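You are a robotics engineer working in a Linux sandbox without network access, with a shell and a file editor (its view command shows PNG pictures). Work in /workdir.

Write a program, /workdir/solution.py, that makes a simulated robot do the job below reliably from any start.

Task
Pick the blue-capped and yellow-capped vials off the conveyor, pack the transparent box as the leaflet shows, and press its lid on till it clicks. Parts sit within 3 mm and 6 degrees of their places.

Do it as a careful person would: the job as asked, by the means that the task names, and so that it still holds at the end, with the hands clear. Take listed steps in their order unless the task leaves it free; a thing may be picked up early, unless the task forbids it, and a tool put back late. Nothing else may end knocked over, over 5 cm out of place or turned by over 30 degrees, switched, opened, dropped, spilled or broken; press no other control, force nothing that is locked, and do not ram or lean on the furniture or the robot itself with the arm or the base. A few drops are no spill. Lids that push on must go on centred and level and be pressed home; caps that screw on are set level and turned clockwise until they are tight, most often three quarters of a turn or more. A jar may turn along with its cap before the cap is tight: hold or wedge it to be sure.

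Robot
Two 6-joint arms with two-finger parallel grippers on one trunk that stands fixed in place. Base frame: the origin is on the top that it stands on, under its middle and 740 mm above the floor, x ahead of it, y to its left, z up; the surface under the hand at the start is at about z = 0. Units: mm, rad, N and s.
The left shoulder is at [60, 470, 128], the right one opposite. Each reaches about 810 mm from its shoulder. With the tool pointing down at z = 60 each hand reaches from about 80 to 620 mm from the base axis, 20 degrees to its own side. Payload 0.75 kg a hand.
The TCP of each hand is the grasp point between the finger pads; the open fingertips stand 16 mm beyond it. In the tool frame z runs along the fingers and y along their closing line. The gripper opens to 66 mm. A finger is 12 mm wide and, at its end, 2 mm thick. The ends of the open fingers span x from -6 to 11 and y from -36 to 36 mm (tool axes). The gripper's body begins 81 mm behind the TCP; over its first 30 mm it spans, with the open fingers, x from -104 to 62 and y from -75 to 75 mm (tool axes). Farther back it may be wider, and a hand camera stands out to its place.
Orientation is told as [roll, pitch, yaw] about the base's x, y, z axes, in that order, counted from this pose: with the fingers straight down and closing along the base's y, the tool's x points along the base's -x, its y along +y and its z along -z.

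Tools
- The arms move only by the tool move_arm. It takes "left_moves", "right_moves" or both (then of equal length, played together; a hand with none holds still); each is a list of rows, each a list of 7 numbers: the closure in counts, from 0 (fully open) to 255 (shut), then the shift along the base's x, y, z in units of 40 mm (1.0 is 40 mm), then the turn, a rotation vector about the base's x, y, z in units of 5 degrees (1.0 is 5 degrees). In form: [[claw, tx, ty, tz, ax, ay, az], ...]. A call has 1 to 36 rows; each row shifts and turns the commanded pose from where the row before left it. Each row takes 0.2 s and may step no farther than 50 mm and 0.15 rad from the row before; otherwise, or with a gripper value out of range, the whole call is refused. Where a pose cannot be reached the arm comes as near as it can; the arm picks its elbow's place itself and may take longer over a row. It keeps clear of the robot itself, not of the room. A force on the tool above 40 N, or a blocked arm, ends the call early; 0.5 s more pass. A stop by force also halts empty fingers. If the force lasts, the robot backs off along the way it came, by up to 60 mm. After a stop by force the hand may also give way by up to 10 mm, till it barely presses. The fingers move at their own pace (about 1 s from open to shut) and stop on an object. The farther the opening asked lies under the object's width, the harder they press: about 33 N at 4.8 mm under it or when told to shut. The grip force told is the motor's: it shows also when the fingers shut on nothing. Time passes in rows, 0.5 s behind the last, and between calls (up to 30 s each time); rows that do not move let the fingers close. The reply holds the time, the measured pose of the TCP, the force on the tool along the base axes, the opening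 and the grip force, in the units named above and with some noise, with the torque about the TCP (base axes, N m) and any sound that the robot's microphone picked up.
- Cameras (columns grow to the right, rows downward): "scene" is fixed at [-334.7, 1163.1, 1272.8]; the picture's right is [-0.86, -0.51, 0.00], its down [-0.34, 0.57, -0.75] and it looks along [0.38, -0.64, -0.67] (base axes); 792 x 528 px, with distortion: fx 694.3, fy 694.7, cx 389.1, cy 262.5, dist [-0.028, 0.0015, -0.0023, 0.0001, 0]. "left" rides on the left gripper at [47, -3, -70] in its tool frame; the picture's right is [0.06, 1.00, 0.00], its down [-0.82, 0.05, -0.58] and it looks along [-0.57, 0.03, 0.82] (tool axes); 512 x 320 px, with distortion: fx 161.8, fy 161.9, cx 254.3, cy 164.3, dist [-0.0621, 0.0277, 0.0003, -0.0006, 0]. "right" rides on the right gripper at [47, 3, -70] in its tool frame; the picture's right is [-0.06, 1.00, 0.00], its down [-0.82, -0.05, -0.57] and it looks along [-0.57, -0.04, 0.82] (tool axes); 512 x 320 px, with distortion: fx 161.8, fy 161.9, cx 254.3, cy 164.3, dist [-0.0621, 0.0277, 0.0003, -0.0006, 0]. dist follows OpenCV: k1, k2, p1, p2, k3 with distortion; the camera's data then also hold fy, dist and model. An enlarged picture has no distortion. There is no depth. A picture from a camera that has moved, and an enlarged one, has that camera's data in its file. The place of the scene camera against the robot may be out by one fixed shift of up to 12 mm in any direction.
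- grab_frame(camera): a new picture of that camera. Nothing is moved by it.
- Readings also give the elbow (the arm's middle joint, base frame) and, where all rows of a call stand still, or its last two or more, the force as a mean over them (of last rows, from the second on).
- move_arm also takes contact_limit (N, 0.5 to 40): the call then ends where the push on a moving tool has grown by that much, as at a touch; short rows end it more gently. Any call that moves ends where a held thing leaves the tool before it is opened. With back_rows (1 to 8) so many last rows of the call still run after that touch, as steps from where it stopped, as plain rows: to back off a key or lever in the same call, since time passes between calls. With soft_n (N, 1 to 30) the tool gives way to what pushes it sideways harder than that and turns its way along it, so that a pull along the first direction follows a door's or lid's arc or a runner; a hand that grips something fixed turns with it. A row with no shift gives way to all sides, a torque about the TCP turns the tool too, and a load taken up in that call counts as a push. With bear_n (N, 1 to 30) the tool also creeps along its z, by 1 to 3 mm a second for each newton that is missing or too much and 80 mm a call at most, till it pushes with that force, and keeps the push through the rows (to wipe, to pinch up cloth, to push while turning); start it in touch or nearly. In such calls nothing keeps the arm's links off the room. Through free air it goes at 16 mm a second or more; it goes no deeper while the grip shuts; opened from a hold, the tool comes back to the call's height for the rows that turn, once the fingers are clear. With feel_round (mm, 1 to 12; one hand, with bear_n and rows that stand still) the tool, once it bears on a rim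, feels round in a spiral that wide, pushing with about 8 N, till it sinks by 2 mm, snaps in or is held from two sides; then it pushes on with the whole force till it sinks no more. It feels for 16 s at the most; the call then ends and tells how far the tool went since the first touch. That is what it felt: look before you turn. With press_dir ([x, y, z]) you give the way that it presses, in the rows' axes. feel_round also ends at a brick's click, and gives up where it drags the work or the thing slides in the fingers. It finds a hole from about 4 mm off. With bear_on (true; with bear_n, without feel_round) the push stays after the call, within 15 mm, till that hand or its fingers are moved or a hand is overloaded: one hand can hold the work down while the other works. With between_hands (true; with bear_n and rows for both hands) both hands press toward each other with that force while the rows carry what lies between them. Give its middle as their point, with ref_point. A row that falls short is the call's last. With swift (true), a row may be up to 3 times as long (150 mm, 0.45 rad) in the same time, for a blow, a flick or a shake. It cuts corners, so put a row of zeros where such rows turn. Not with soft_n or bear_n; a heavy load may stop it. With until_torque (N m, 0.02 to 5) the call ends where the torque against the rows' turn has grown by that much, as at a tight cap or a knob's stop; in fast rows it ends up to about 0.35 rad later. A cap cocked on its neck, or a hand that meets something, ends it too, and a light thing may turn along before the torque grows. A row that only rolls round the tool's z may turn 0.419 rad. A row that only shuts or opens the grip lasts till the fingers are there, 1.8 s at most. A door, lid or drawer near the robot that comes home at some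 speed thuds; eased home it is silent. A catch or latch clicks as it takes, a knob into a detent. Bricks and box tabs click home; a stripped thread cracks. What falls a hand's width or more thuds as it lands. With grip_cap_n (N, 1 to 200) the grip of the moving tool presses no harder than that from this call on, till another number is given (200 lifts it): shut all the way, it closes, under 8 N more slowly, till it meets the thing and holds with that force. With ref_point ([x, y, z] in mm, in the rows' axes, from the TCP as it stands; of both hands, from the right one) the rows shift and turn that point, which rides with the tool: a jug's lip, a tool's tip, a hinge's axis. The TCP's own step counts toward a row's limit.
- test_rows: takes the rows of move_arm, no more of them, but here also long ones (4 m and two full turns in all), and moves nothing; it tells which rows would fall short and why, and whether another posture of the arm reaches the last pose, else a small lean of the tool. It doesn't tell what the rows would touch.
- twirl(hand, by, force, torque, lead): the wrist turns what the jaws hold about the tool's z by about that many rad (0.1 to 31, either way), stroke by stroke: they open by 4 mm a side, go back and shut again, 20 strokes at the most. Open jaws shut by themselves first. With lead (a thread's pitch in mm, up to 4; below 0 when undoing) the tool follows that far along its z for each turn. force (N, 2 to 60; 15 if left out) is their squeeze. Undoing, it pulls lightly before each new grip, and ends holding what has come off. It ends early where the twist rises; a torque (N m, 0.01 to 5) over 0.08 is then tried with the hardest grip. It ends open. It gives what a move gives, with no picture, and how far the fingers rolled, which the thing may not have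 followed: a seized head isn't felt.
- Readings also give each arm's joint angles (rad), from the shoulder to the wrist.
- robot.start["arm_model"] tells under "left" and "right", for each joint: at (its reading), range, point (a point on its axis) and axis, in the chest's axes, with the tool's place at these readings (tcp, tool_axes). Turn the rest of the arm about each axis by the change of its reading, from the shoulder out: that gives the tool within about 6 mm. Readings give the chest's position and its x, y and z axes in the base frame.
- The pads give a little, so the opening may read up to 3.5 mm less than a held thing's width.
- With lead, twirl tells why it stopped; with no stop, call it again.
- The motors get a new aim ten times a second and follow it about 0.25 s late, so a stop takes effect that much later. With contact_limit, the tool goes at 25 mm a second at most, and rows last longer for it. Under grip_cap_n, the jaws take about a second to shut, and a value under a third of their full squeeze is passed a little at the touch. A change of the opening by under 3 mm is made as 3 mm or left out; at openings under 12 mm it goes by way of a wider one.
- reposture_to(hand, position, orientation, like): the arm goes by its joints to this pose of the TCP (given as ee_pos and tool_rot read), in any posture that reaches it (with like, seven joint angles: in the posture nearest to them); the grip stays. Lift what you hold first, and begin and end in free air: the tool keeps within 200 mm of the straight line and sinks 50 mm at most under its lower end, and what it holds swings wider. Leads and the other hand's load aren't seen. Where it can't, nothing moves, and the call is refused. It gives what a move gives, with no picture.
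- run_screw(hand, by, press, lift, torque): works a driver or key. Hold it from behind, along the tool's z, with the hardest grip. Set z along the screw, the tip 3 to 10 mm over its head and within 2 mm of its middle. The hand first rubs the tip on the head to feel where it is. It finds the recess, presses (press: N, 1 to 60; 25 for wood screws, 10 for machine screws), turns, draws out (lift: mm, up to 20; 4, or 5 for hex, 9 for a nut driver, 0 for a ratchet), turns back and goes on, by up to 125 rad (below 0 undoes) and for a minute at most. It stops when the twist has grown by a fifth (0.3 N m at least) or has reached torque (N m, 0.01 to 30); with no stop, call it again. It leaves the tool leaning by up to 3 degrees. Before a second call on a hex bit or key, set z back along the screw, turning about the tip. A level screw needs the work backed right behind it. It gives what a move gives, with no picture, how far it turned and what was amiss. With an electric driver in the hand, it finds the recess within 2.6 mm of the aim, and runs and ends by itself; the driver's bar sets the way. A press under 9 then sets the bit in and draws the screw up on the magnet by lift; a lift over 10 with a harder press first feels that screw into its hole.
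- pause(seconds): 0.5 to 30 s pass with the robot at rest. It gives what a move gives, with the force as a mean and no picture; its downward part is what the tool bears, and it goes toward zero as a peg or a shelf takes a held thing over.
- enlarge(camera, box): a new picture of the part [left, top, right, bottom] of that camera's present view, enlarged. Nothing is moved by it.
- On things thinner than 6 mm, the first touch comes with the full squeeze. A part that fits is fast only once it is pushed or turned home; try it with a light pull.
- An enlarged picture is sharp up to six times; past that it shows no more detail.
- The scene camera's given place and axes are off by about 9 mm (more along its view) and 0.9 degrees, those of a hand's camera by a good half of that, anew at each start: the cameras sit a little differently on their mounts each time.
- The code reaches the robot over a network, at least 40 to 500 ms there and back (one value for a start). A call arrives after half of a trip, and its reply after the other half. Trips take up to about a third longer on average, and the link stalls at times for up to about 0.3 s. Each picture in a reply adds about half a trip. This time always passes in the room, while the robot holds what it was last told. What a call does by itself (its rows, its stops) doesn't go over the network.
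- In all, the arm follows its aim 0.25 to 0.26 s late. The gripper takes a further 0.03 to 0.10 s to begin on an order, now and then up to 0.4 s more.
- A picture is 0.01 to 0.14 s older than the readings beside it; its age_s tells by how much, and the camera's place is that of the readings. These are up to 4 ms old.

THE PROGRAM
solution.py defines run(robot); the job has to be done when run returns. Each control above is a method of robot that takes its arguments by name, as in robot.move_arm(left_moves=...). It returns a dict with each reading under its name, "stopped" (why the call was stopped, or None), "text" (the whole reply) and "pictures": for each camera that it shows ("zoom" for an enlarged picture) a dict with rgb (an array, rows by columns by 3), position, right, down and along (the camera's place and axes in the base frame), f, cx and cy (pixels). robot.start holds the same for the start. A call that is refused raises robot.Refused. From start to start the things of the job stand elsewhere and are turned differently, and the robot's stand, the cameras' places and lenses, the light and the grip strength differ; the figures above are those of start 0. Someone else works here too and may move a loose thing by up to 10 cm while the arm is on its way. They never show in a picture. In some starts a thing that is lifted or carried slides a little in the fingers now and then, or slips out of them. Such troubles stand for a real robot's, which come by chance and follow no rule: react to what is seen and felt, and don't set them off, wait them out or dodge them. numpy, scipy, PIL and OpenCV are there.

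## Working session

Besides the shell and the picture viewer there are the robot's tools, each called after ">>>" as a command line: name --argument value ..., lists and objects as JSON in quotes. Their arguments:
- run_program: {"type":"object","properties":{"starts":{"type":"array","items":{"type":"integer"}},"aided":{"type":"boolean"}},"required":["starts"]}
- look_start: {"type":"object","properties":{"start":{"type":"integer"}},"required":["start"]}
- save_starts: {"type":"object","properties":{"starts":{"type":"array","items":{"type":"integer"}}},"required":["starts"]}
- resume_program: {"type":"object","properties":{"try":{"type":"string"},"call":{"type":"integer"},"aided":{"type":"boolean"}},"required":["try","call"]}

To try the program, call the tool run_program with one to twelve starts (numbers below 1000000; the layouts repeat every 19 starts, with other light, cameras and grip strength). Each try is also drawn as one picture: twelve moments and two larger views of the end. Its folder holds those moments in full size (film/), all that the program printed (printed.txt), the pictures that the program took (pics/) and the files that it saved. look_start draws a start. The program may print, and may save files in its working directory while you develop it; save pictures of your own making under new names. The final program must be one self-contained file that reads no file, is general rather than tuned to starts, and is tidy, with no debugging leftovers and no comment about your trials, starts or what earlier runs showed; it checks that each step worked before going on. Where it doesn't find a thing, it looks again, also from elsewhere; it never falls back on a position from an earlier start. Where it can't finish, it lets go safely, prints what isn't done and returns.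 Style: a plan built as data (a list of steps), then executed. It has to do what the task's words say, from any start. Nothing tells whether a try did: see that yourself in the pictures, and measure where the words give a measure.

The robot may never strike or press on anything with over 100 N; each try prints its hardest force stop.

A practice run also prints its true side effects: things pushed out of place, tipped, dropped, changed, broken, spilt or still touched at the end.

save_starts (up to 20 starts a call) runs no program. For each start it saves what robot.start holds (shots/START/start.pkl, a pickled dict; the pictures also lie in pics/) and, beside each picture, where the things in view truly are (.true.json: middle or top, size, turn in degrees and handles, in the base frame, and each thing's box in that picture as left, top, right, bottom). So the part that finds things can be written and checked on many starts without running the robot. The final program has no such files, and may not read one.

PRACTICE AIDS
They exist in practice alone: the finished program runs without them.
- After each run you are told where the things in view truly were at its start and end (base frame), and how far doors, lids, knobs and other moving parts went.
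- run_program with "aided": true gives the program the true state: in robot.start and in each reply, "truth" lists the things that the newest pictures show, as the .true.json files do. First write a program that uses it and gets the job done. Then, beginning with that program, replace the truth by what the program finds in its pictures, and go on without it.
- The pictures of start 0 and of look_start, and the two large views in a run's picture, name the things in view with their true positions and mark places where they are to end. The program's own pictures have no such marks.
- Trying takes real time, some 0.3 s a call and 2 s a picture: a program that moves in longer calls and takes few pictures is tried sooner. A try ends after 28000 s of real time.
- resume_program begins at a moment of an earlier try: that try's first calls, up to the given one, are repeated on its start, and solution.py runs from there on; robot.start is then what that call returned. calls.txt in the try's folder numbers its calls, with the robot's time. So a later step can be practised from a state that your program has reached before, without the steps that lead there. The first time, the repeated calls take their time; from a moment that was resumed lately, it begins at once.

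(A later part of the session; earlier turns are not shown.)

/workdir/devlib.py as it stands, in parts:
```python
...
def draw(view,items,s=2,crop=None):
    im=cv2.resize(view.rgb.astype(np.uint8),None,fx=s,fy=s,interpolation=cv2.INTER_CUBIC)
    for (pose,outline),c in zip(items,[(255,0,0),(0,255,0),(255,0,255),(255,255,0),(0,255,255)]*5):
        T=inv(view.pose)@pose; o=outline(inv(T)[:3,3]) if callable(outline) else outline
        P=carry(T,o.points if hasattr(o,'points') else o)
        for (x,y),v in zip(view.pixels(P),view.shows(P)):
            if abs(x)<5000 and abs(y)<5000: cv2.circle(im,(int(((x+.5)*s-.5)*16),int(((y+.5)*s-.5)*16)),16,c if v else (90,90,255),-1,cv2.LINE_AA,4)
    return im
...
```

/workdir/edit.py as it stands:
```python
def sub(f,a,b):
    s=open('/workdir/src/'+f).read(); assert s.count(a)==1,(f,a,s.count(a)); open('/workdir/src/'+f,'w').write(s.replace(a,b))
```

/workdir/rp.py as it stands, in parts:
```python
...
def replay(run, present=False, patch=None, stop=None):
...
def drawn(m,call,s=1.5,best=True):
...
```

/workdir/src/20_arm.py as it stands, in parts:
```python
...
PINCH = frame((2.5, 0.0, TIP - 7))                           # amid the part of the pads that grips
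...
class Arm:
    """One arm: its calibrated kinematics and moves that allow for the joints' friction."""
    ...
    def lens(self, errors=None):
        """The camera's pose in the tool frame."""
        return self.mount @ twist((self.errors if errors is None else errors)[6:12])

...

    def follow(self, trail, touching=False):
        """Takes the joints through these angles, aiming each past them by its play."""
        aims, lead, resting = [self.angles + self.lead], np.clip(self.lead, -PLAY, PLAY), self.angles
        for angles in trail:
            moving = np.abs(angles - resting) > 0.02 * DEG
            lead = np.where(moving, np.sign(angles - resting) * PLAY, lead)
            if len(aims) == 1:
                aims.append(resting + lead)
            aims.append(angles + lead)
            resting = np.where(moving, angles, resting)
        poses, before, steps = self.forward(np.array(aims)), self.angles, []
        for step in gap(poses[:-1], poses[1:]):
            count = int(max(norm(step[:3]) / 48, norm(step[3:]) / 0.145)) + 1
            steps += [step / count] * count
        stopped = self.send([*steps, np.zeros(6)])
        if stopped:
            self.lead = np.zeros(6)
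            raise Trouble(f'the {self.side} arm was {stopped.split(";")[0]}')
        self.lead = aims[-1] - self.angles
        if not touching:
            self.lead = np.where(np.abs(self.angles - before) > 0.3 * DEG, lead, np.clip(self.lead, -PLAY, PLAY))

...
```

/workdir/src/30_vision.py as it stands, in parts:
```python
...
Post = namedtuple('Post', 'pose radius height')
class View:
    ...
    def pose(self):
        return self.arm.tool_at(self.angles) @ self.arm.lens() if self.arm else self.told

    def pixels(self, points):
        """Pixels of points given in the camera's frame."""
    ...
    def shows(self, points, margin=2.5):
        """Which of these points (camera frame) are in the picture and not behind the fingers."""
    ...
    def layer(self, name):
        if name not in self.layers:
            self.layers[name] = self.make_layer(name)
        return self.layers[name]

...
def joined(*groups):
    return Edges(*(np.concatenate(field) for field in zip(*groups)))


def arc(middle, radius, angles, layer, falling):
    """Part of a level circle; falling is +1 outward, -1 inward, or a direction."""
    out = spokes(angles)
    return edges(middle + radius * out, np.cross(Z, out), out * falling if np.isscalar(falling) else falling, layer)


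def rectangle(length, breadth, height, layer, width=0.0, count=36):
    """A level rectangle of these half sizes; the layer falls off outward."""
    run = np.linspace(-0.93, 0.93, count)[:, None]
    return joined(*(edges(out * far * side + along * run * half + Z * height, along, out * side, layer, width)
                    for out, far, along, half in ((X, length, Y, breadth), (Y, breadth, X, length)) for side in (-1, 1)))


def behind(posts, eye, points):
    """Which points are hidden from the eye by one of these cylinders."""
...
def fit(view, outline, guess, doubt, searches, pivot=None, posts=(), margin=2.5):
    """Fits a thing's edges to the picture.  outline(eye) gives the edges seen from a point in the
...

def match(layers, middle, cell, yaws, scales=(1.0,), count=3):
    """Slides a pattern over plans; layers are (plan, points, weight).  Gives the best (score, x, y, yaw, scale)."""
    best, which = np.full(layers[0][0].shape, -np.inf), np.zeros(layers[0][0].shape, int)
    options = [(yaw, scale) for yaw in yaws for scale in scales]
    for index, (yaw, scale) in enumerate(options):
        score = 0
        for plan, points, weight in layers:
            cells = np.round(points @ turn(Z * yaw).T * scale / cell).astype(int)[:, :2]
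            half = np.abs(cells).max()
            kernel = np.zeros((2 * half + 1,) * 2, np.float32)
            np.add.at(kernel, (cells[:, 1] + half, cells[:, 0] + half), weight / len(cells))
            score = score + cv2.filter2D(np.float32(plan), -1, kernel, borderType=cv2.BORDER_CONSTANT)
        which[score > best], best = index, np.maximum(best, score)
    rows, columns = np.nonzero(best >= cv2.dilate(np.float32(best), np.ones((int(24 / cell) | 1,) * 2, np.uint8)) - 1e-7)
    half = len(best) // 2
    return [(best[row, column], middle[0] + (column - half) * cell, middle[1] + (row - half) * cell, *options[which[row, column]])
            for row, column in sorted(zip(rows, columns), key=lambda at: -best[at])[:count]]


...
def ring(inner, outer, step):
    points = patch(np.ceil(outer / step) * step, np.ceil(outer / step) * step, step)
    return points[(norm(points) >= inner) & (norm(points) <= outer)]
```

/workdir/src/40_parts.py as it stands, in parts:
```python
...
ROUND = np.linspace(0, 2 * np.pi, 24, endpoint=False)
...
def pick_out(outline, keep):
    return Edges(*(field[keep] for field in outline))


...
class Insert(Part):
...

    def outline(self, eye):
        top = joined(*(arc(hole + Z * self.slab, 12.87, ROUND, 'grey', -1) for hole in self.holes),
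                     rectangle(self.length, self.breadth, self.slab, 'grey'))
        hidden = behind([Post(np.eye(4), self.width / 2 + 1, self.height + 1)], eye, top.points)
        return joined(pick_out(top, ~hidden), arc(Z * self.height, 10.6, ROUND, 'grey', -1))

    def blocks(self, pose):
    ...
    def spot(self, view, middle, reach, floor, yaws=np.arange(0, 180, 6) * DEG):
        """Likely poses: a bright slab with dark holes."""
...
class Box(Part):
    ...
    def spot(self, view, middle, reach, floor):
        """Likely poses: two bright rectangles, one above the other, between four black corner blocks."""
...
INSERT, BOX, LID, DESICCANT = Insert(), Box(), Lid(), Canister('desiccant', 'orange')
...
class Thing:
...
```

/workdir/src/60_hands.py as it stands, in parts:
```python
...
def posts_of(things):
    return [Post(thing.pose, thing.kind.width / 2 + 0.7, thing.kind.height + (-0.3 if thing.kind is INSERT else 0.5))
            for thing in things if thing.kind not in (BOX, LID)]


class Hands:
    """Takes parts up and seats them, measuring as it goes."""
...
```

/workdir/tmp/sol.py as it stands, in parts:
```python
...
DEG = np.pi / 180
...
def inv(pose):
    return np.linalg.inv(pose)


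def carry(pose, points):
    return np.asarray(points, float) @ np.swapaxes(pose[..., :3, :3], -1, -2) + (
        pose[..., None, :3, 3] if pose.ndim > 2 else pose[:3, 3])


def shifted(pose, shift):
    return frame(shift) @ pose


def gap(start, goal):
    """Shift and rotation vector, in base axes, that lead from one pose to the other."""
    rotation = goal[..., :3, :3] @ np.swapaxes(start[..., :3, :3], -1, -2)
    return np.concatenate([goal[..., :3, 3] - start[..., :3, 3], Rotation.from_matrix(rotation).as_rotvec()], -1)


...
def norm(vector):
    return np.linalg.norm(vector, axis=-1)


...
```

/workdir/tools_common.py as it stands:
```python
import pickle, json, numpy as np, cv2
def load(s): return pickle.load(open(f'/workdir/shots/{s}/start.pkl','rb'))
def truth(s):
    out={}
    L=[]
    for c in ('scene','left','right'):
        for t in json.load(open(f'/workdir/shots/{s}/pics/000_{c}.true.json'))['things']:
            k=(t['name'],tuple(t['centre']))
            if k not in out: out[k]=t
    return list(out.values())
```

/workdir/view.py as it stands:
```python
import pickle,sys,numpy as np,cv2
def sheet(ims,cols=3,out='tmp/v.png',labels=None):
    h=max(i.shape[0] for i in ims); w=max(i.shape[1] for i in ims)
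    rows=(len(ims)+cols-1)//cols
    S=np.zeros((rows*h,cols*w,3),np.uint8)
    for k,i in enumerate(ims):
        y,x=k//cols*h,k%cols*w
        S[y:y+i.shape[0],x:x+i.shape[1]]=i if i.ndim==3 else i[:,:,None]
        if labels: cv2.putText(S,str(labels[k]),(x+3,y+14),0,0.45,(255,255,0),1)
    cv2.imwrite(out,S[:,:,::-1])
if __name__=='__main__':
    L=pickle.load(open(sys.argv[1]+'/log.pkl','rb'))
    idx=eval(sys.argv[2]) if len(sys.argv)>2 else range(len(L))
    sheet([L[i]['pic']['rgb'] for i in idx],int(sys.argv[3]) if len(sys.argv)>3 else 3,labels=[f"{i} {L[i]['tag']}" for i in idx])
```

```bash
cd /workdir && grep -n -B16 -A3 "measured None" runs/022_start102/log.txt runs/022_start103/log.txt runs/022_start111/log.txt | cut -d- -f3- | cut -c1-150 | head -90; python rp.py 022_start100 "[391,393,409,414,436,441]" 3 1.2
```

```text
[400]   measured [ 0.89 -1.13  0.18 -0.79 -1.1  -0.  ]
[402]     nudge miss [-0.62 -0.53 -2.29  0.4   0.4  -0.24] z 85.0 F [-6.7  6.  -1.4]
[406]   load at pinch x,y 1.37 0.06 height 35.1 swing -7.6 roll -0.1 share 1.00 n 91 w 22.6
[406]   picked width 22.6 held [ 6.    0.1  34.79]
[409]   load at pinch x,y 1.02 -0.23 height 35.2 swing -7.7 roll 0.0 share 1.00 n 91 w 22.3
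[409]   inspect off [ 0.73 -0.14 39.69  0.14  0.36  0.21] seat vs mark [-1.9  -0.71 -0.11]
[410]     nudge miss [ 1.93  1.11  0.94 -0.02 -0.18  0.29] z 34.8 F [ 1.4 -1.1  4.3]
[411]   load at pinch x,y 0.96 -0.20 height 35.3 swing -7.7 roll 0.0 share 1.00 n 91 w 22.3
[411]   inspect off [ 1.99  1.09 27.79  0.08 -0.08  0.16] seat vs mark [-1.94 -0.64 -0.02]
[412]     nudge miss [ 0.21 -0.06 -2.14 -0.11  0.37  0.04] z 26.8 F [ 1.6 -3.7  3.1]
[413]     nudge miss [ 5.09 -1.31  3.74 -0.59 -0.96 -0.16] z 17.7 F [2.  1.8 7.7]
[414]   load at pinch x,y -1.39 -0.26 height 35.5 swing -22.0 roll -0.5 share 0.99 n 89 w 22.6
[414]   inspect off [-0.82 -0.99 11.99  0.07 13.17 -1.02] seat vs mark [-2.43 -0.57 -0.19]
[415]     nudge miss [ 3.68 -3.24 12.62 -1.9  -0.12 -1.93] z 19.9 F [ 4.2 -5.8  6.8]
[416]     nudge miss [ 5.25 -2.72 12.02 -1.11 -1.1  -0.68] z 19.3 F [ 0.1 12.1  8.2]
[417]     nudge miss [ 6.23 -2.49 11.34 -1.01 -1.41 -0.61] z 18.6 F [ 2.9  0.2 10.4]
runs/022_start102/log.txt:313:[420]   measured None
[420] STEP 16 put the desiccant into the middle of the insert
[441] found desiccant [ 410.95 -359.57    0.  ] 0
[441] grasp right desiccant [ 410.95 -359.57    0.  ] -> [176.2 -27.8  22. ] cost 1.7 lean 10 z 41.4

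[329]     nudge miss [ 0.66  0.18 -0.15 -0.03  0.08  0.03] z 93.0 F [-9.   9.3 -3. ]
[333]   load at pinch x,y 1.32 0.39 height 42.2 swing -8.0 roll 0.6 share 0.98 n 90 w 20.4
[333]   picked width 20.4 held [ 7.2  -0.08 41.81]
[336]   load at pinch x,y 1.00 -0.02 height 43.3 swing -8.5 roll 0.6 share 0.99 n 92 w 20.4
[336]   inspect off [-0.98  0.47 39.46  0.3  -0.06 -0.03] seat vs mark [0. 0. 0.]
[337]     nudge miss [-0.11  0.66 -0.64  0.23 -0.17  0.1 ] z 33.4 F [ 0.  -2.5  5.3]
[338]   load at pinch x,y 0.90 0.43 height 43.4 swing -8.4 roll 0.7 share 0.99 n 92 w 20.4
[338]   inspect off [ 0.28  0.49 26.36  0.14 -0.08  0.11] seat vs mark [0. 0. 0.]
[339]     nudge miss [ 0.    0.42  0.08 -0.18 -0.06 -0.39] z 29.1 F [-0.1 -2.4  4.9]
[340]     nudge miss [ 0.25 -0.11  0.42 -0.18 -0.01  0.13] z 27.9 F [-2.1  7.   2. ]
[341]     nudge miss [ 0.14 -3.01  5.94 -0.76 -0.35  0.09] z 19.9 F [ 1.4 -4.  12.6]
[342]   load at pinch x,y 0.64 0.23 height 43.5 swing -12.6 roll 0.4 share 1.00 n 95 w 20.4
[342]   inspect off [ 0.2  -0.09 12.94  3.42 -0.7  -0.13] seat vs mark [0. 0. 0.]
[343]     nudge miss [ 0.44 -5.69 11.76 -1.53 -0.79  0.42] z 19.3 F [ 1.4 -8.4 11.5]
[344]     nudge miss [ 0.57 -6.84 11.42 -1.93 -0.57  0.52] z 18.9 F [-1.1 -2.8 17.9]
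[345]     nudge miss [ 0.51 -6.74 11.4  -1.94 -0.43  0.21] z 18.9 F [-1.9  2.7 14.7]
runs/022_start103/log.txt:253:[348]   measured None
[348] STEP 14 put blue-capped vial 7 into an outer row
[348] grasp left blue-capped vial [381.84 405.06  50.  ] -> [266.96  69.06   7.  ] cost 1.1 lean 10 z 46.4
[351]   measured [ 1.62  0.1   0.06 -0.34 -1.23  0.  ]

[180]   load at pinch x,y -0.13 -0.01 height 36.8 swing -14.9 roll -0.1 share 0.98 n 92 w 22.4
[180]   inspect off [ 0.31 -0.46 13.36  5.08 -0.51  0.09] seat vs mark [0. 0. 0.]
[184]   load at pinch x,y -0.39 0.25 height 36.9 swing -15.9 roll -0.1 share 1.00 n 93 w 22.4
[184]   inspect off [-1.    1.56 41.42  0.52 -0.09  0.3 ] seat vs mark [0. 0. 0.]
[185]     nudge miss [ 0.26 -0.09  0.42  0.08 -0.15  0.13] z 34.4 F [ 1.  -1.3  4.5]
[186]   load at pinch x,y 2.16 -0.02 height 32.6 swing -13.3 roll -0.2 share 0.85 n 78 w 22.4
[186]   inspect off [ 0.03  0.88 31.09 -2.51 -0.18  0.12] seat vs mark [0. 0. 0.]
[187]     nudge miss [-0.88  0.46  0.07 -0.16  0.05 -0.28] z 29.1 F [-6.2  6.9 -1.3]
[188]     nudge miss [ 0.4  -0.43  0.59 -0.11 -0.06 -0.34] z 28.1 F [-4.7  5.1  0.1]
[189]     nudge miss [ 0.39 -0.91  0.14 -0.    0.    0.05] z 26.1 F [1.7 0.  5.4]
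[190]     nudge miss [ 0.01 -5.15  5.97 -1.04 -0.4   0.4 ] z 20.0 F [ 2.3 -6.  10.4]
[191]   load at pinch x,y -3.86 -0.00 height 38.4 swing -31.6 roll -0.4 share 0.78 n 69 w 22.4
[191]   inspect off [ 0.22  1.01 10.42 17.28 -0.74  0.2 ] seat vs mark [0. 0. 0.]
[192]     nudge miss [16.4   9.48 13.5   2.14 -5.11  5.12] z 21.0 F [ 0.6 -8.5  5.7]
[193]     nudge miss [ 8.15 -7.07 12.65 -2.46 -1.64  1.06] z 20.1 F [-1.8  4.6  8.8]
[194]     nudge miss [ 4.85 -4.84 10.76 -1.59 -1.13  0.77] z 18.3 F [ 0.   0.1 14.1]
runs/022_start111/log.txt:133:[197]   measured None
[197] STEP 8 put blue-capped vial 1 into an outer row
[197] grasp right blue-capped vial [434.94 -47.46  50.  ] -> [314.09 -10.64   7.  ] cost 2.8 lean 20 z 50.3
[201]   measured [-0.39  1.23 -0.07  0.96 -0.93 -0.  ]
put the desiccant into the middle of the insert: the desiccant cannot be made out in the fingers
put the desiccant into the middle of the insert: the left arm was stopped in row 18 (left hand): the force on the tool passed its limit at 46 N (the readings are from after the stop)
putting the desiccant back: the left arm has no clear way
put the desiccant into the middle of the insert: there is no way to grip the desiccant
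Not done: put the desiccant into the middle of the insert; press the lid on till it clicks; take the hands clear
```

View /workdir/tmp/v.png

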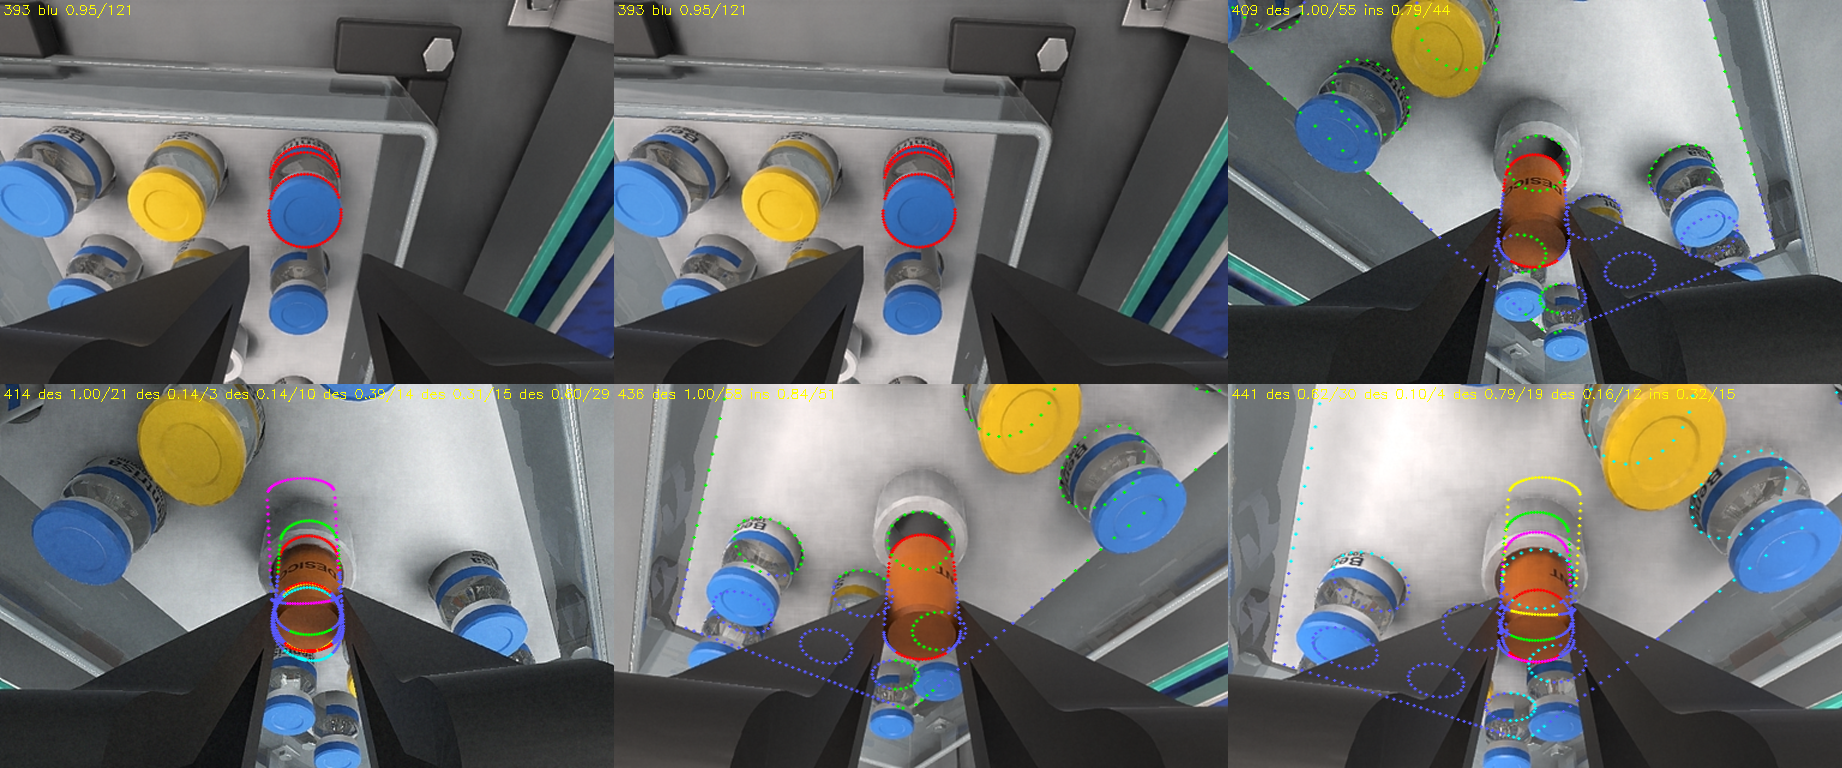

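```bash
cd /workdir && python st.py 022 > tmp/st022.txt; grep -c . tmp/st022.txt; grep -E "==|@1[2-9]>|TROUBLE" tmp/st022.txt | grep -v -E " [lr] [dli] " | cut -c1-330 | head -50; cat > t33.py <<'E'
from rp import *
ims=[]
for run,calls in (('022_start103',[336,338,342]),('022_start111',[184,186,191])):
    m=replay(run,stop=max(calls)+1); ims+=[drawn(m,c,1.2) for c in calls]
sheet(ims,3)
E
python t33.py >/dev/null
```

```text
282
== 022_start100
 191 r b c1.7 L25 z47.5 | (x-0.2 y0.1 h37.0 s-23 r0.0 1.00) w22.3 <2.1@45> 1.0 <1.0@27> 0.9 1.0 0.2 1.9[z+7] <1.8@14> <2.5@46> 0.6 <0.2@28> 0.5 0.6 0.6 1.5 <1.6@9> 1.7 1.5
      [414] TROUBLE the desiccant cannot be made out in the fingers
      [443] TROUBLE the left arm was stopped in row 18 (left hand): the force on the tool passed its limit at 46 N (the readings are from after the stop)
      [463] TROUBLE there is no way to grip the desiccant
== 022_start101
 150 r y c0.0 L10 z46.4 | (x0.2 y0.1 h35.7 s-8 r0.1 0.92) w22.6 <1.9@39> 0.5 <0.5@27> 0.2 2.6[z+6] (x-1.3 y0.1 h36.9 s-15 r-0.0 0.88) <0.4@13> 0.2 0.9[z+3] 1.5
 197 r b c3.2 L20 z53.3 | 1.3 (x-0.4 y-0.1 h41.7 s-18 r-0.0 1.00) w20.6 (x-1.2 y-0.1 h42.9 s-18 r-0.2 0.98) <1.3@41> 0.4 <0.2@28> 0.9 1.5 0.7 0.6[z+7] (x-0.5 y0.1 h41.7 s-18 r-0.0 0.95) <1.2@15> (x-1.4 y-0.1 h43.7 s-18 r-0.1 0.99) <0.8@39> 0.8 <0.7@27> 0.6 0.8 1.4 1.1[z+3] <1.9@10> 1.6 1.6 1.6
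      [419] TROUBLE the desiccant cannot be made out in the fingers
      [445] TROUBLE the desiccant cannot be made out in the fingers
      [496] TROUBLE the lid cannot be made out in the fingers
== 022_start102
 126 r y c0.1 L10 z46.4 | (x-0.3 y2.9 h36.5 s-9 r0.6 0.99) w20.3 <4.3@41> 0.9 <4.2@25> 1.4 1.6 0.3 2.3[z+6] (x-2.8 y3.7 h37.2 s-13 r0.3 0.99) <1.2@13> <3.9@40> 0.1 <0.4@28> 0.6 1.9 2.0 0.5 <1.4@8> 0.8
 234 r b c1.8 L10 z46.4 | (x-0.0 y2.5 h35.5 s-8 r0.3 1.00) w20.6 <4.0@39> 0.2 <0.2@26> 0.2 1.2[z+7] (x-3.0 y3.5 h36.4 s-12 r0.0 1.00) <1.1@14> <3.0@41> 0.9 <0.8@27> 0.4 0.6 2.1 0.8 <1.2@8> 1.1 1.1
 335 r b c1.3 L10 z46.4 | 1.5 (x2.1 y2.7 h36.2 s-8 r0.8 1.00) w20.3 (x-3.5 y0.7 h37.6 s-9 r1.0 0.98) <4.8@39> 0.5 <3.2@27> 1.0 1.9 1.2 2.5[z+7] (x-3.5 y0.8 h36.9 s-11 r0.2 0.99) <1.7@13> (x2.5 y1.2 h37.4 s-15 r0.0 0.55) <7.9@39> 0.5 (x3.4 y1.2 h36.1 s-11 r-0.1 0.99) <1.7@29> 0.9 1.7 1.5 1.1 <2.7@7> 2.1
 396 l b c1.3 L10 z46.4 | 0.8 (x1.4 y0.1 h35.1 s-8 r-0.1 1.00) w22.6 <0.7@40> 2.2 <2.3@28> 0.2 5.3[z+4] (x-1.4 y-0.3 h35.5 s-22 r-0.5 0.99) <1.3@12> 4.9[z+13] 5.9[z+12] 6.7[z+11]
== 022_start103
 110 l y c0.2 L10 z46.4 | (x0.3 y0.5 h37.2 s-8 r-0.2 1.00) w22.6 <2.6@41> 1.3 <1.5@27> 0.8 0.5 1.1 3.0[z+5] (x-1.3 y0.3 h38.3 s-17 r-0.0 0.90) <1.9@12> 0.6[z+3] 0.4 0.2
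 183 r b c3.3 L30 z47.6 | 0.2 (x0.9 y-0.2 h36.4 s-28 r-0.4 0.89) w22.6 <3.2@41> 0.6 <0.6@26> 0.3 2.5[z+7] (x-0.5 y0.3 h37.7 s-33 r-0.2 0.87) <0.3@14> <3.0@49> 3.1 <2.7@25> 1.2[z+3] 1.3 0.4 0.3 <2.7@8> 1.7 0.6
 288 r b c2.3 L15 z46.9 | 0.7 (x1.3 y0.0 h36.1 s-13 r0.1 1.00) w22.2 <1.8@44> 1.5 <3.8@25> 0.7 1.3 0.8 1.7[z+7] <1.6@14> <0.9@43> 0.6 <1.1@27> 0.9 0.4 0.4 1.4 <2.6@5> 0.9
 322 l b c2.6 L10 z52.4 | 0.7 (x1.3 y0.4 h42.2 s-8 r0.6 0.98) w20.4 (x1.0 y-0.0 h43.3 s-8 r0.6 0.99) <1.1@39> 0.7 <0.6@26> 0.4 0.3 3.0[z+6] (x0.6 y0.2 h43.5 s-13 r0.4 1.00) <0.2@13> 5.7[z+12] 6.9[z+11] 6.8[z+11]
 371 l b c1.4 L10 z46.4 | (x-0.4 y0.3 h36.3 s-8 r-0.1 0.82) w22.6 <2.0@39> 5.8[z+7] <4.5@34> 4.1[z+6] 4.8[z+6] 6.2[z+6] 8.7[z+8] (x1.4 y2.0 h35.6 s13 r0.7 0.61) <16.2@18>
      [391] TROUBLE the left arm has no clear way
      [425] TROUBLE the blue-capped vial cannot be made out in the fingers
      [440] TROUBLE no blue-capped vial is to be seen
== 022_start104
      [407] TROUBLE the desiccant cannot be made out in the fingers
      [434] TROUBLE the desiccant cannot be made out in the fingers
      [462] TROUBLE the desiccant cannot be made out in the fingers
== 022_start105
 118 r y c0.1 L10 z46.4 | 1.1 (x1.3 y0.4 h37.2 s-9 r-0.1 1.00) w22.5 <0.4@40> 1.8 <1.6@27> 1.3 1.1 1.7 3.7[z+7] (x0.0 y0.1 h37.9 s-16 r-0.4 1.00) <0.5@14> <1.3@44> 1.0 <0.9@26> 1.4 0.6 1.6 4.2[z+7] (x-0.9 y0.3 h37.8 s-23 r-0.8 1.00) <2.5@14> <5.0@40> 0.7 <0.8@28> 0.3 0.8 <1.5@9> 1.0 0.2 0.2
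 210 l b c2.0 L25 z47.5 | 1.0 (x1.2 y0.3 h35.8 s-23 r0.2 1.00) w22.7 <1.5@39> 1.4 <1.8@27> 0.9 0.9 1.5 2.0[z+6] (x0.2 y0.5 h37.6 s-29 r0.6 0.99) <1.1@14> (x0.9 y0.2 h36.5 s-30 r1.1 0.87) <3.0@50> 1.5 (x6.8 y0.1 h28.3 s-24 r1.1 0.85) <2.7@35> 3.4 0.7 1.2 1.7 (x-0.7 y0.5 h37.5 s-31 r1.1 0.96) <2.1@1>
      [420] TROUBLE the desiccant is no longer where it was
      [444] TROUBLE the desiccant cannot be made out in the fingers
      [471] TROUBLE the desiccant cannot be made out in the fingers
== 022_start106
 168 l y c0.0 L10 z46.4 | (x0.5 y0.4 h36.4 s-8 r-0.0 1.00) w22.5 <2.0@39> 0.7 <0.2@25> 1.4 1.7 1.8 3.1[z+7] (x-0.3 y0.3 h37.0 s-12 r0.0 1.00) <1.4@14> <1.4@42> 1.3 <1.3@28> 1.2 1.0 1.1 6.1[z+6] (x-1.8 y0.1 h37.4 s-21 r-0.3 1.00) <1.7@13> <4.0@42> 0.9 <0.9@27> 1.0 2.0 1.0 3.2[z+6] (x-3.3 y0.1 h37.7 s-27 r0.0 1.00) <1.3@14> <5.0@4
 249 r b c2.8 L20 z53.3 | 1.5 (x1.0 y0.4 h42.4 s-18 r1.5 1.00) w20.5 <2.5@42> 0.8 <0.6@26> 0.9 1.6 1.0 3.2[z+6] (x1.1 y0.1 h42.2 s-23 r1.4 1.00) <2.1@15> <2.4@47> 1.8 <2.0@26> 1.9 1.8 0.8 1.7 <1.8@8> 1.9
      [457] TROUBLE the desiccant cannot be made out in the fingers
      [483] TROUBLE the desiccant cannot be made out in the fingers
      [510] TROUBLE the desiccant cannot be made out in the fingers
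== 022_start107
 163 l y c0.4 L10 z46.4 | (x-0.1 y0.5 h36.9 s-8 r0.4 1.00) w22.5 <2.4@42> 0.3 <0.6@27> 0.5 0.6 0.8 3.5[z+6] (x-1.1 y0.8 h37.5 s-15 r0.4 0.92) <2.2@13> <3.1@43> 1.2 <1.1@26> 0.2 0.7 <1.6@8> 1.0
 363 l b c0.9 L10 z46.4 | (x-0.1 y0.3 h36.6 s-8 r0.2 1.00) w22.5 <0.9@40> 1.2 <1.1@27> 0.8 1.7 2.5 2.3[z+6] (x-1.4 y0.5 h37.3 s-14 r-0.4 1.00) <1.3@14> <0.2@44> 0.6 <0.8@28> 1.0 1.3 1.5 1.6 <1.6@8> 1.5
== 022_start108
      [422] TROUBLE the desiccant cannot be made out in the fingers
      [450] TROUBLE the desiccant cannot be made out in the fingers
== 022_start109
 211 r b c3.1 L5 z51.8 | (x-0.0 y-0.2 h42.3 s-4 r-0.4 1.00) w20.3 <1.8@40> 1.1 <1.0@27> 0.4 0.3 2.1[z+8] <1.9@15> <2.4@44> 1.4 <3.0@28> 0.7 0.8 1.1 2.6[z+7] <3.0@14> <1.8@44> 1.9 <1.5@29> 0.9 0.3 1.2 <1.2@7> 0.8
      [429] TROUBLE the desiccant cannot be made out in the fingers
```

View /workdir/tmp/v.png

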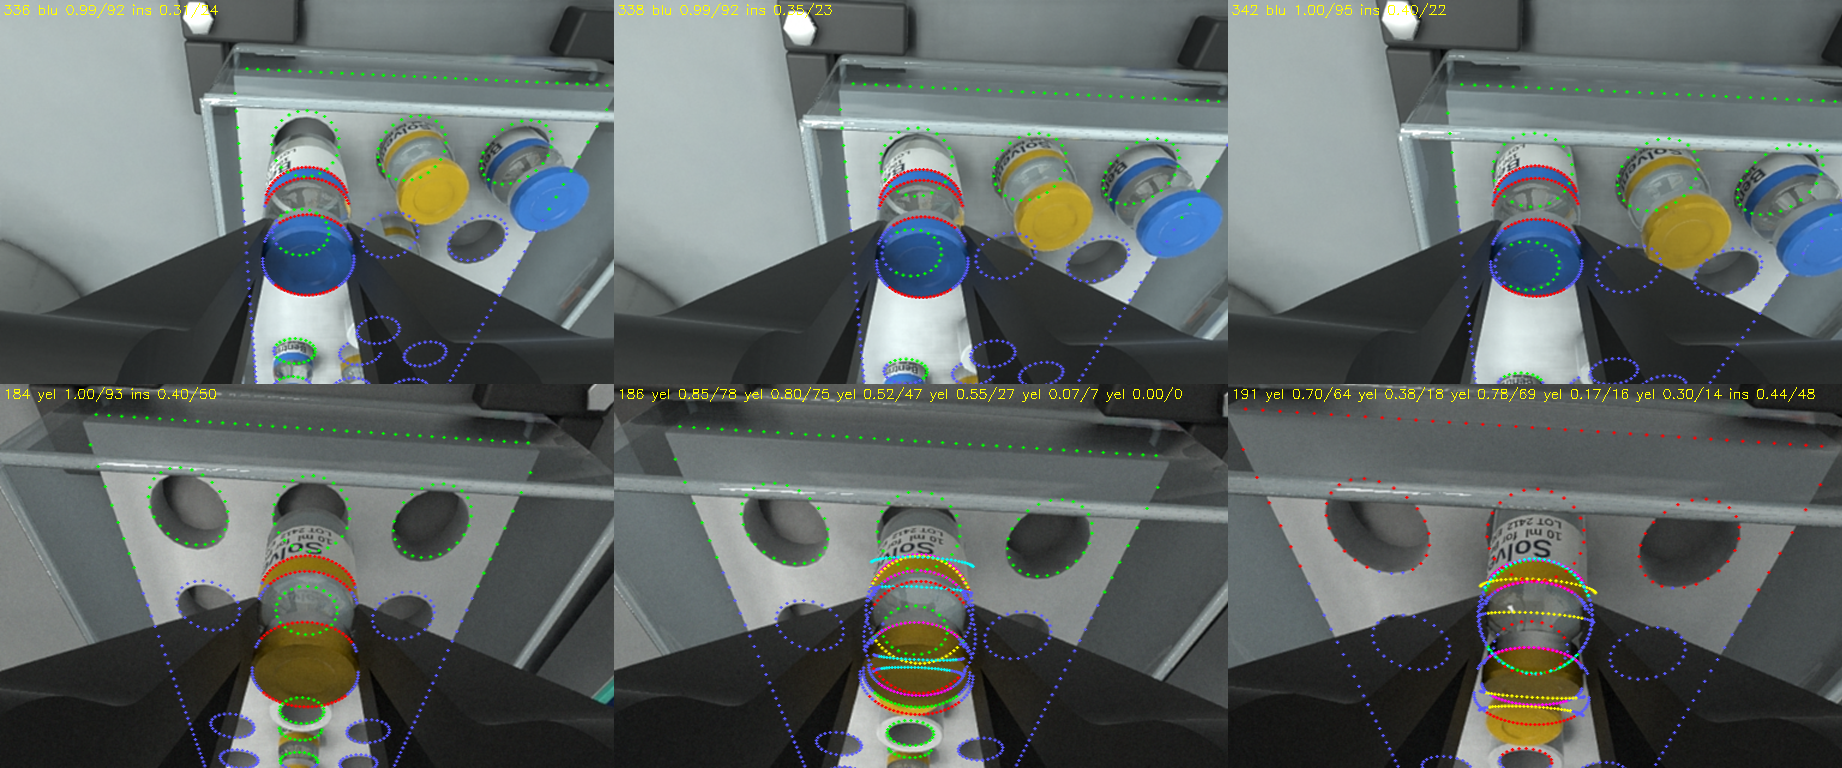

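```bash
cd /workdir && cat > t34.py <<'E'
# collect the inspect views
from rp import *
import copy,os
data=[]
for d in sorted(glob.glob('runs/'+sys.argv[1]+'_*')):
    run=os.path.basename(d)
    def patch_(m):
        oi=m.Hands.inspect; on=m.Arm.nudge
        def inspect(s,arm,holder,spot):
            rec=dict(run=run,kind=arm.load.kind.name,load=arm.load.pose.copy(),holder=holder.pose.copy(),hk=holder.kind.name,spot=spot.copy(),tool=arm.tool,lens=arm.lens(),side=arm.side,things=[(t.kind.name,t.pose.copy()) for t in s.bench.things],width=arm.width,nudges=[])
            data.append(rec)
            try: r=oi(s,arm,holder,spot); rec['seat']=r; rec['load1']=arm.load.pose.copy(); return r
            finally: rec['call']=m.rob.i if False else m._STATE['rec'].i; v=m.views[rec['call']]; rec['view']=dict(rgb=np.uint8(v.rgb),focal=v.focal,centre=v.centre,dist=v.dist,pose=v.pose)
        def nudge(s,goal,point,**k):
            on(s,goal,point,**k)
            if data and s.load and data[-1]['run']==run: data[-1]['nudges'].append((s.tool,goal,k.get('touching',False),s.force))
        m.Hands.inspect=inspect; m.Arm.nudge=nudge
    replay(run,patch=patch_); print(run,len(data),flush=True)
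pickle.dump(data,open(f'tmp/insp{sys.argv[1]}.pkl','wb'))
E
time python t34.py 022 2>&1 | grep -E "^022|error|diverged"
```

```text
Still running in the background as job /tmp/bash_jobs.1000/6b04e3a67a82 (pid 4952).
```

```bash
cd /workdir && cat /tmp/bash_jobs.1000/6b04e3a67a82/stdout; cat > ins.py <<'E'
from devlib import *
KINDS={k.name:k for k in (INSERT,BOX,LID,DESICCANT,*VIALS)}
class FA:
    def __init__(s,r): s.l=r['lens']; s.tool=r['tool']; s.width=r['width']; s.load=Thing(KINDS[r['kind']],r['load'].copy()); s.side=r['side']
    def lens(s): return s.l
class FV(View):
    def __init__(s,r):
        v=r['view']; s.rgb=np.float32(v['rgb']); s.focal,s.centre,s.dist,s._p=v['focal'],v['centre'],v['dist'],v['pose']; s.layers={}; s.arm=FA(r); s.opening=r['width']
    @property
    def pose(s): return s._p
def things(r): return [Thing(KINDS[n],p) for n,p in r['things']]
def data(n): return pickle.load(open(f'/workdir/tmp/insp{n}.pkl','rb'))
E
cat > t35.py <<'E'
from ins import *
D=[r for r in data('022') if r['hk']=='insert' and 'vial' in r['kind'] and 'seat' in r]
rows=[]
for a,b in zip(D,D[1:]):
    if a['run']==b['run'] and len(a['nudges'])>=2 and a['nudges'][-1][2] and not a['nudges'][0][2]:
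        L=a['load1']; n=a['nudges']
        pre=gap(a['seat'],n[-2][0]@L); ent=gap(a['seat'],n[-1][0]@L)
        fitok=norm(gap(a['holder']@a['spot'],a['seat'])[:3])>1e-6
        rows.append((a['run'][-3:],a['call'],a['side'][0],fitok,norm(pre[:2]),pre[2],ent[2]>11,norm(ent[:2]),len(n)-1))
R=np.array([r[3:] for r in rows],float)
print(len(R),'blocked',R[:,3].sum())
for ok in (0,1):
    s=R[:,0]==ok; print('fit ok',ok,s.sum(),'blocked',R[s,3].sum())
    for lo,hi in ((0,.4),(.4,.8),(.8,1.2),(1.2,1.8),(1.8,9)):
        t=s&(R[:,1]>=lo)&(R[:,1]<hi); print('   pre miss',lo,hi,t.sum(),R[t,3].sum())
for r in rows:
    if r[6]: print(*[('%.1f'%x if isinstance(x,float) else x) for x in r])
E
python t35.py
```

```text
022_start100 48
022_start101 106
022_start102 169
022_start103 217
022_start104 265
022_start105 319
022_start106 382
022_start107 436
022_start108 487
022_start109 535
replay error Trouble('the left arm cannot reach there')
022_start110 596
022_start111 713
188 blocked 52.0
fit ok 0 47 blocked 38.0
   pre miss 0 0.4 17 13.0
   pre miss 0.4 0.8 9 6.0
   pre miss 0.8 1.2 7 7.0
   pre miss 1.2 1.8 9 7.0
   pre miss 1.8 9 5 5.0
fit ok 1 141 blocked 14.0
   pre miss 0 0.4 58 5.0
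   pre miss 0.4 0.8 30 2.0
   pre miss 0.8 1.2 21 3.0
   pre miss 1.2 1.8 22 1.0
   pre miss 1.8 9 10 3.0
100 206 r True 0.2 19.2 True 1.9 3
101 164 r True 0.2 21.7 True 2.6 1
101 213 r True 0.7 18.1 True 0.6 3
102 141 r True 0.3 19.2 True 2.3 3
102 247 r True 0.2 22.9 True 1.2 1
102 350 r False 1.2 19.4 True 2.5 3
103 124 l True 1.1 17.3 True 3.0 3
103 198 r True 0.3 21.4 True 2.5 1
103 302 r False 0.8 19.3 True 1.7 3
103 338 l False 0.3 20.9 True 3.0 2
103 385 l True 6.2 24.6 True 8.7 3
105 134 r False 1.7 18.0 True 3.7 3
105 145 r False 1.6 19.7 True 4.2 3
105 226 l True 1.5 16.5 True 2.0 3
106 182 l False 1.8 18.4 True 3.1 3
106 193 l False 1.1 18.1 True 6.1 3
106 204 l True 1.0 17.7 True 3.2 3
106 264 r True 1.0 18.8 True 3.2 3
106 371 r False 0.7 19.2 True 1.9 3
107 178 l False 0.8 19.2 True 3.5 3
107 378 l True 2.5 17.2 True 2.3 3
109 226 r False 0.3 20.1 True 2.1 2
109 236 r False 1.1 18.9 True 2.6 3
110 133 r True 1.9 14.8 True 0.7 3
110 233 r False 0.5 19.8 True 2.9 3
110 244 r False 0.2 20.6 True 3.0 2
110 276 r False 2.0 20.8 True 3.2 3
110 287 r False 0.0 23.0 True 3.4 1
111 177 l False 0.1 21.1 True 3.3 1
111 186 l False 1.0 19.1 True 5.1 3
111 212 r False 0.0 21.2 True 2.2 1
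111 221 r False 0.3 20.4 True 1.3 2
111 231 r False 0.9 18.7 True 5.5 3
111 242 r False 0.1 18.5 True 6.0 3
111 253 r True 0.8 18.4 True 2.3 3
111 291 l False 0.6 19.1 True 3.2 3
111 302 l False 0.2 20.3 True 3.1 2
111 312 l False 2.4 19.7 True 3.5 3
111 323 l False 1.4 19.7 True 2.9 3
111 334 l False 0.6 18.2 True 2.0 3
111 371 r False 0.2 22.5 True 2.5 1
111 380 r False 1.9 19.3 True 3.3 3
111 405 l False 2.1 18.1 True 3.9 3
111 416 l False 2.3 19.0 True 6.8 3
111 427 l False 0.8 19.3 True 3.2 3
111 438 l False 0.3 23.3 True 2.8 1
111 447 l False 0.6 18.4 True 3.6 3
111 483 l False 0.2 22.3 True 3.5 1
111 492 l False 1.5 18.3 True 1.8 3
111 503 l False 1.7 18.5 True 3.8 3
111 514 l False 1.2 19.1 True 3.1 3
111 549 r False 0.1 21.5 True 3.7 1
```

```bash
cd /workdir && python - <<'E'
from edit import sub
sub('30_vision.py','''def match(layers''','''def shove(view, outline, guess, reach, posts=()):
    """Of the poses within reach of a guess on its own level, the one whose edges show best."""
    camera = view.pose
    seen = outline(carry(inv(guess), camera[:3, 3]))
    points = carry(guess, seen.points)
    shown = view.shows(carry(inv(camera), points)) & ~behind(posts, camera[:3, 3], points)
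    shifts = ring(0, reach, 0.4)
    sides = [view.pixels(carry(inv(camera), points[shown] + side * seen.falling[shown] @ guess[:3, :3].T + shifts[:, None]))
             for side in (-0.6, 0.6)]
    bright, dark = (map_coordinates(view.layer('grey'), [at[..., 1], at[..., 0]], order=1, mode='nearest') for at in sides)
    score = np.clip((bright - dark) / (bright + dark + 1), -0.03, 0.2).sum(1)
    return shifted(guess, shifts[np.argmax(score * (1 - 0.2 * (norm(shifts) / reach) ** 2))])


def match(layers''')
sub('40_parts.py','''    def outline(self, eye):
        top = joined(*(arc(hole + Z * self.slab, 12.87, ROUND, 'grey', -1) for hole in self.holes),
                     rectangle(self.length, self.breadth, self.slab, 'grey'))
        hidden = behind([Post(np.eye(4), self.width / 2 + 1, self.height + 1)], eye, top.points)
        return joined(pick_out(top, ~hidden), arc(Z * self.height, 10.6, ROUND, 'grey', -1))
''','''    def openings(self, eye, angles=np.linspace(0, 2 * np.pi, 48, endpoint=False), *more):
        top = joined(*(arc(hole + Z * self.slab, 12.87, angles, 'grey', -1) for hole in self.holes), *more)
        hidden = behind([Post(np.eye(4), self.width / 2 + 1, self.height + 1)], eye, top.points)
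        return joined(pick_out(top, ~hidden), arc(Z * self.height, 10.6, angles, 'grey', -1))

    def outline(self, eye):
        return self.openings(eye, ROUND, rectangle(self.length, self.breadth, self.slab, 'grey'))
''')
E
cat > t36.py <<'E'
from ins import *
D=[r for r in data('022') if r['hk']=='insert' and 'seat' in r]
res=[]
for r in D:
    v=FV(r); k=KINDS[r['kind']]
    posts=posts_of([Thing(k,r['tool']@r['load1']),*things(r)])
    g=shove(v,INSERT.openings,r['holder'],6,posts)
    piv=g@r['spot']
    f=fit(v,INSERT.openings,g,(1.5,1.5,1.0,0.3,0.3,0.7),[3,2,2],piv,posts)
    h=gap(r['seat'],r['tool']@r['load1'])[2]-k.sink
    r['new']=f.pose@r['spot']; r['f']=f; r['h']=h; r['d']=gap(r['holder']@r['spot'],r['new'])[:3]; r['old']=gap(r['holder']@r['spot'],r['seat'])[:3]
    r['sd']=np.sqrt(np.linalg.eigvalsh(f.covariance[:2,:2]).max())
pairs=[(a,b) for a,b in zip(D,D[1:]) if a['run']==b['run'] and a['h']>18 and 5<b['h']<17 and len(a['nudges'])==1]
e=np.array([norm((a['d']-b['d'])[:2]) for a,b in pairs]); print(len(e),np.percentile(e,[50,75,90,95,99,100]))
for nm,i in (('hi',0),('lo',1)):
    print(nm,'share',np.percentile([p[i]['f'].share for p in pairs],[0,2,10,50]),'count',np.percentile([p[i]['f'].count for p in pairs],[0,2,10,50]),'sd',np.percentile([p[i]['sd'] for p in pairs],[50,90,100]))
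bad=[p for p,x in zip(pairs,e) if x>0.8]
for a,b in bad: print(a['run'],a['call'],a['kind'][:3],a['d'],b['d'],'%.2f/%d %.2f/%d'%(a['f'].share,a['f'].count,b['f'].share,b['f'].count))
print('size',np.percentile([norm(a['d'][:2]) for a,b in pairs],[50,90,99,100]), 'z',np.percentile([a['d'][2] for a,b in pairs],[0,10,50,90,100]))
ims=[]
for a,b in sorted(bad,key=lambda p:-norm((p[0]['d']-p[1]['d'])[:2]))[:6]:
    for r in (a,b): ims.append(draw(FV(r),[(r['f'].pose,INSERT.openings)],1))
if ims: sheet(ims,4)
E
time python t36.py
```

```text
212 [0.21 0.31 0.45 0.51 2.73 4.01]
hi share [0.52 0.74 0.81 0.94] count [17. 37. 54. 97.] sd [0.18 0.25 0.38]
lo share [0.21 0.54 0.71 0.89] count [ 9.   30.44 37.1  74.  ] sd [0.19 0.28 0.56]
022_start105 403 blu [-1.97  0.46  0.16] [-1.17  0.13 -0.15] 0.84/63 0.61/37
022_start110 274 blu [-3.28  0.58  0.23] [-0.27  2.39  0.13] 0.70/59 0.23/10
022_start110 285 blu [-2.98  1.13  0.19] [ 0.33  3.4  -0.05] 0.88/93 0.23/9
022_start110 294 blu [-2.76  1.19  0.15] [-0.15  2.56 -0.05] 0.80/78 0.21/9
022_start111 490 blu [ 2.65 -5.07 -0.11] [ 2.41 -4.17  0.58] 0.88/100 0.71/49
size [1.93 3.82 5.66 5.83] z [-0.55 -0.33 -0.01  0.29  0.59]
real	0m32.203s
user	0m30.934s
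sys	0m1.418s
```

```bash
cd /workdir && cat > t37.py <<'E'
from ins import *
D=[r for r in data('022') if 'seat' in r and r['hk']=='insert']
def desc(L):
    h=inv(PINCH)@L; ax=h[:3,2]; t=-h[2,3]/ax[2]
    return np.array([*(h[:3,3]+t*ax)[:2],t,np.arctan2(ax[0],-ax[2])/DEG,np.arcsin(ax[1])/DEG])
ims=[]
for i,r in enumerate(D):
    k=KINDS[r['kind']]; h=gap(r['seat'],r['tool']@r['load1'])[2]-k.sink
    d=norm(r['load1'][:3,3]-r['load'][:3,3])
    if h>4 and d>1.8:
        print(r['run'],r['call'],r['side'],r['kind'][:3],'h %.0f foot moved %.1f'%(h,d),desc(r['load']),desc(r['load1']),r['width'])
        if d>3:
            im=draw(FV(r),[(r['tool']@r['load1'],k.outline),(r['tool']@r['load'],k.outline)],1.5)[60:440,200:580]; cv2.putText(im,r['run'][-3:]+' %d'%r['call'],(3,14),0,0.5,(255,255,0),1); ims.append(im)
sheet(ims[:15],5)
E
python t37.py
```

```text
022_start101 338 right blu h 22 foot moved 2.5 [ 0.21  0.15 36.   -8.13 -0.23] [ 0.33  0.22 38.47 -8.38  0.05] 22.6
022_start102 139 right yel h 25 foot moved 2.5 [-0.3   2.93 36.54 -8.56  0.57] [-2.71  3.9  37.07 -8.67  0.69] 20.3
022_start102 197 right yel h 24 foot moved 2.9 [ 0.48  1.26 37.25 -8.46  1.69] [-1.71  3.44 38.08 -8.57  2.03] 20.3
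022_start102 245 right blu h 23 foot moved 2.9 [-0.03  2.49 35.48 -8.2   0.3 ] [-2.86  3.61 35.95 -8.36  0.32] 20.6
022_start102 304 right blu h 23 foot moved 6.4 [ 1.93  1.89 42.4  -8.11  1.4 ] [-4.06  0.18 42.95 -8.04  2.06] 20.9
022_start102 348 right blu h 23 foot moved 5.8 [ 2.14  2.69 36.2  -8.43  0.82] [-3.47  0.7  37.56 -8.72  1.  ] 20.3
022_start102 359 right blu h 23 foot moved 8.6 [ -3.52   0.75  36.9  -10.84   0.21] [  2.48   1.24  37.42 -14.73   0.02] 20.3
022_start102 361 right blu h 13 foot moved 2.0 [  2.48   1.24  37.42 -14.73   0.02] [  3.38   1.25  36.08 -10.77  -0.13] 20.3
022_start102 453 right des h 25 foot moved 3.5 [ 3.41  1.09 31.46 -9.4  -0.16] [ 0.75  3.37 32.13 -9.41 -0.26] 17.7
022_start103 418 left blu h 21 foot moved 2.1 [ 0.72  0.49 35.74 -3.28 -0.42] [ 0.94  0.37 37.82 -3.25 -0.27] 22.6
022_start104 321 left blu h 27 foot moved 2.6 [-0.15 -0.01 41.63 -3.17 -0.38] [ 1.26  0.01 39.04 -1.98 -0.68] 20.2
022_start104 323 left blu h 7 foot moved 3.1 [ 1.26  0.01 39.04 -1.98 -0.68] [-0.34  0.01 42.14 -3.39 -0.74] 20.2
022_start105 235 left blu h 34 foot moved 1.9 [  0.22   0.47  37.61 -28.89   0.62] [  0.9    0.16  36.53 -30.43   1.11] 22.6
022_start105 237 left blu h 19 foot moved 5.7 [  0.9    0.16  36.53 -30.43   1.11] [  6.82   0.07  28.26 -23.56   1.07] 22.6
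022_start106 393 left blu h 31 foot moved 2.2 [ 0.83  0.15 41.97 -3.51 -0.22] [ 1.72 -0.23 39.73 -2.63 -0.51] 20.5
022_start106 395 left blu h 8 foot moved 2.3 [ 1.72 -0.23 39.73 -2.63 -0.51] [ 0.63  0.04 42.   -3.51 -0.27] 20.5
022_start108 343 left blu h 14 foot moved 2.9 [-0.48 -0.1  42.24 -9.02 -1.1 ] [ 0.9  -0.18 39.15 -7.18 -0.97] 20.3
022_start110 488 left des h 32 foot moved 18.1 [ 1.09  0.01 30.33 33.37  0.96] [ 1.41 -0.26 27.71 -2.01 -0.24] 18.1
022_start111 186 left yel h 15 foot moved 3.8 [ -0.39   0.25  36.94 -15.86  -0.14] [  2.16  -0.02  32.61 -13.27  -0.2 ] 22.4
022_start111 369 right blu h 29 foot moved 1.9 [ -0.06  -0.39  37.61 -18.15   0.06] [ -0.05  -0.21  39.45 -18.26  -0.11] 22.4
022_start111 766 right des h 33 foot moved 2.0 [  1.71   0.87  32.24 -30.69  -0.07] [  1.22  -0.11  30.75 -30.62  -0.1 ] 17.8
```

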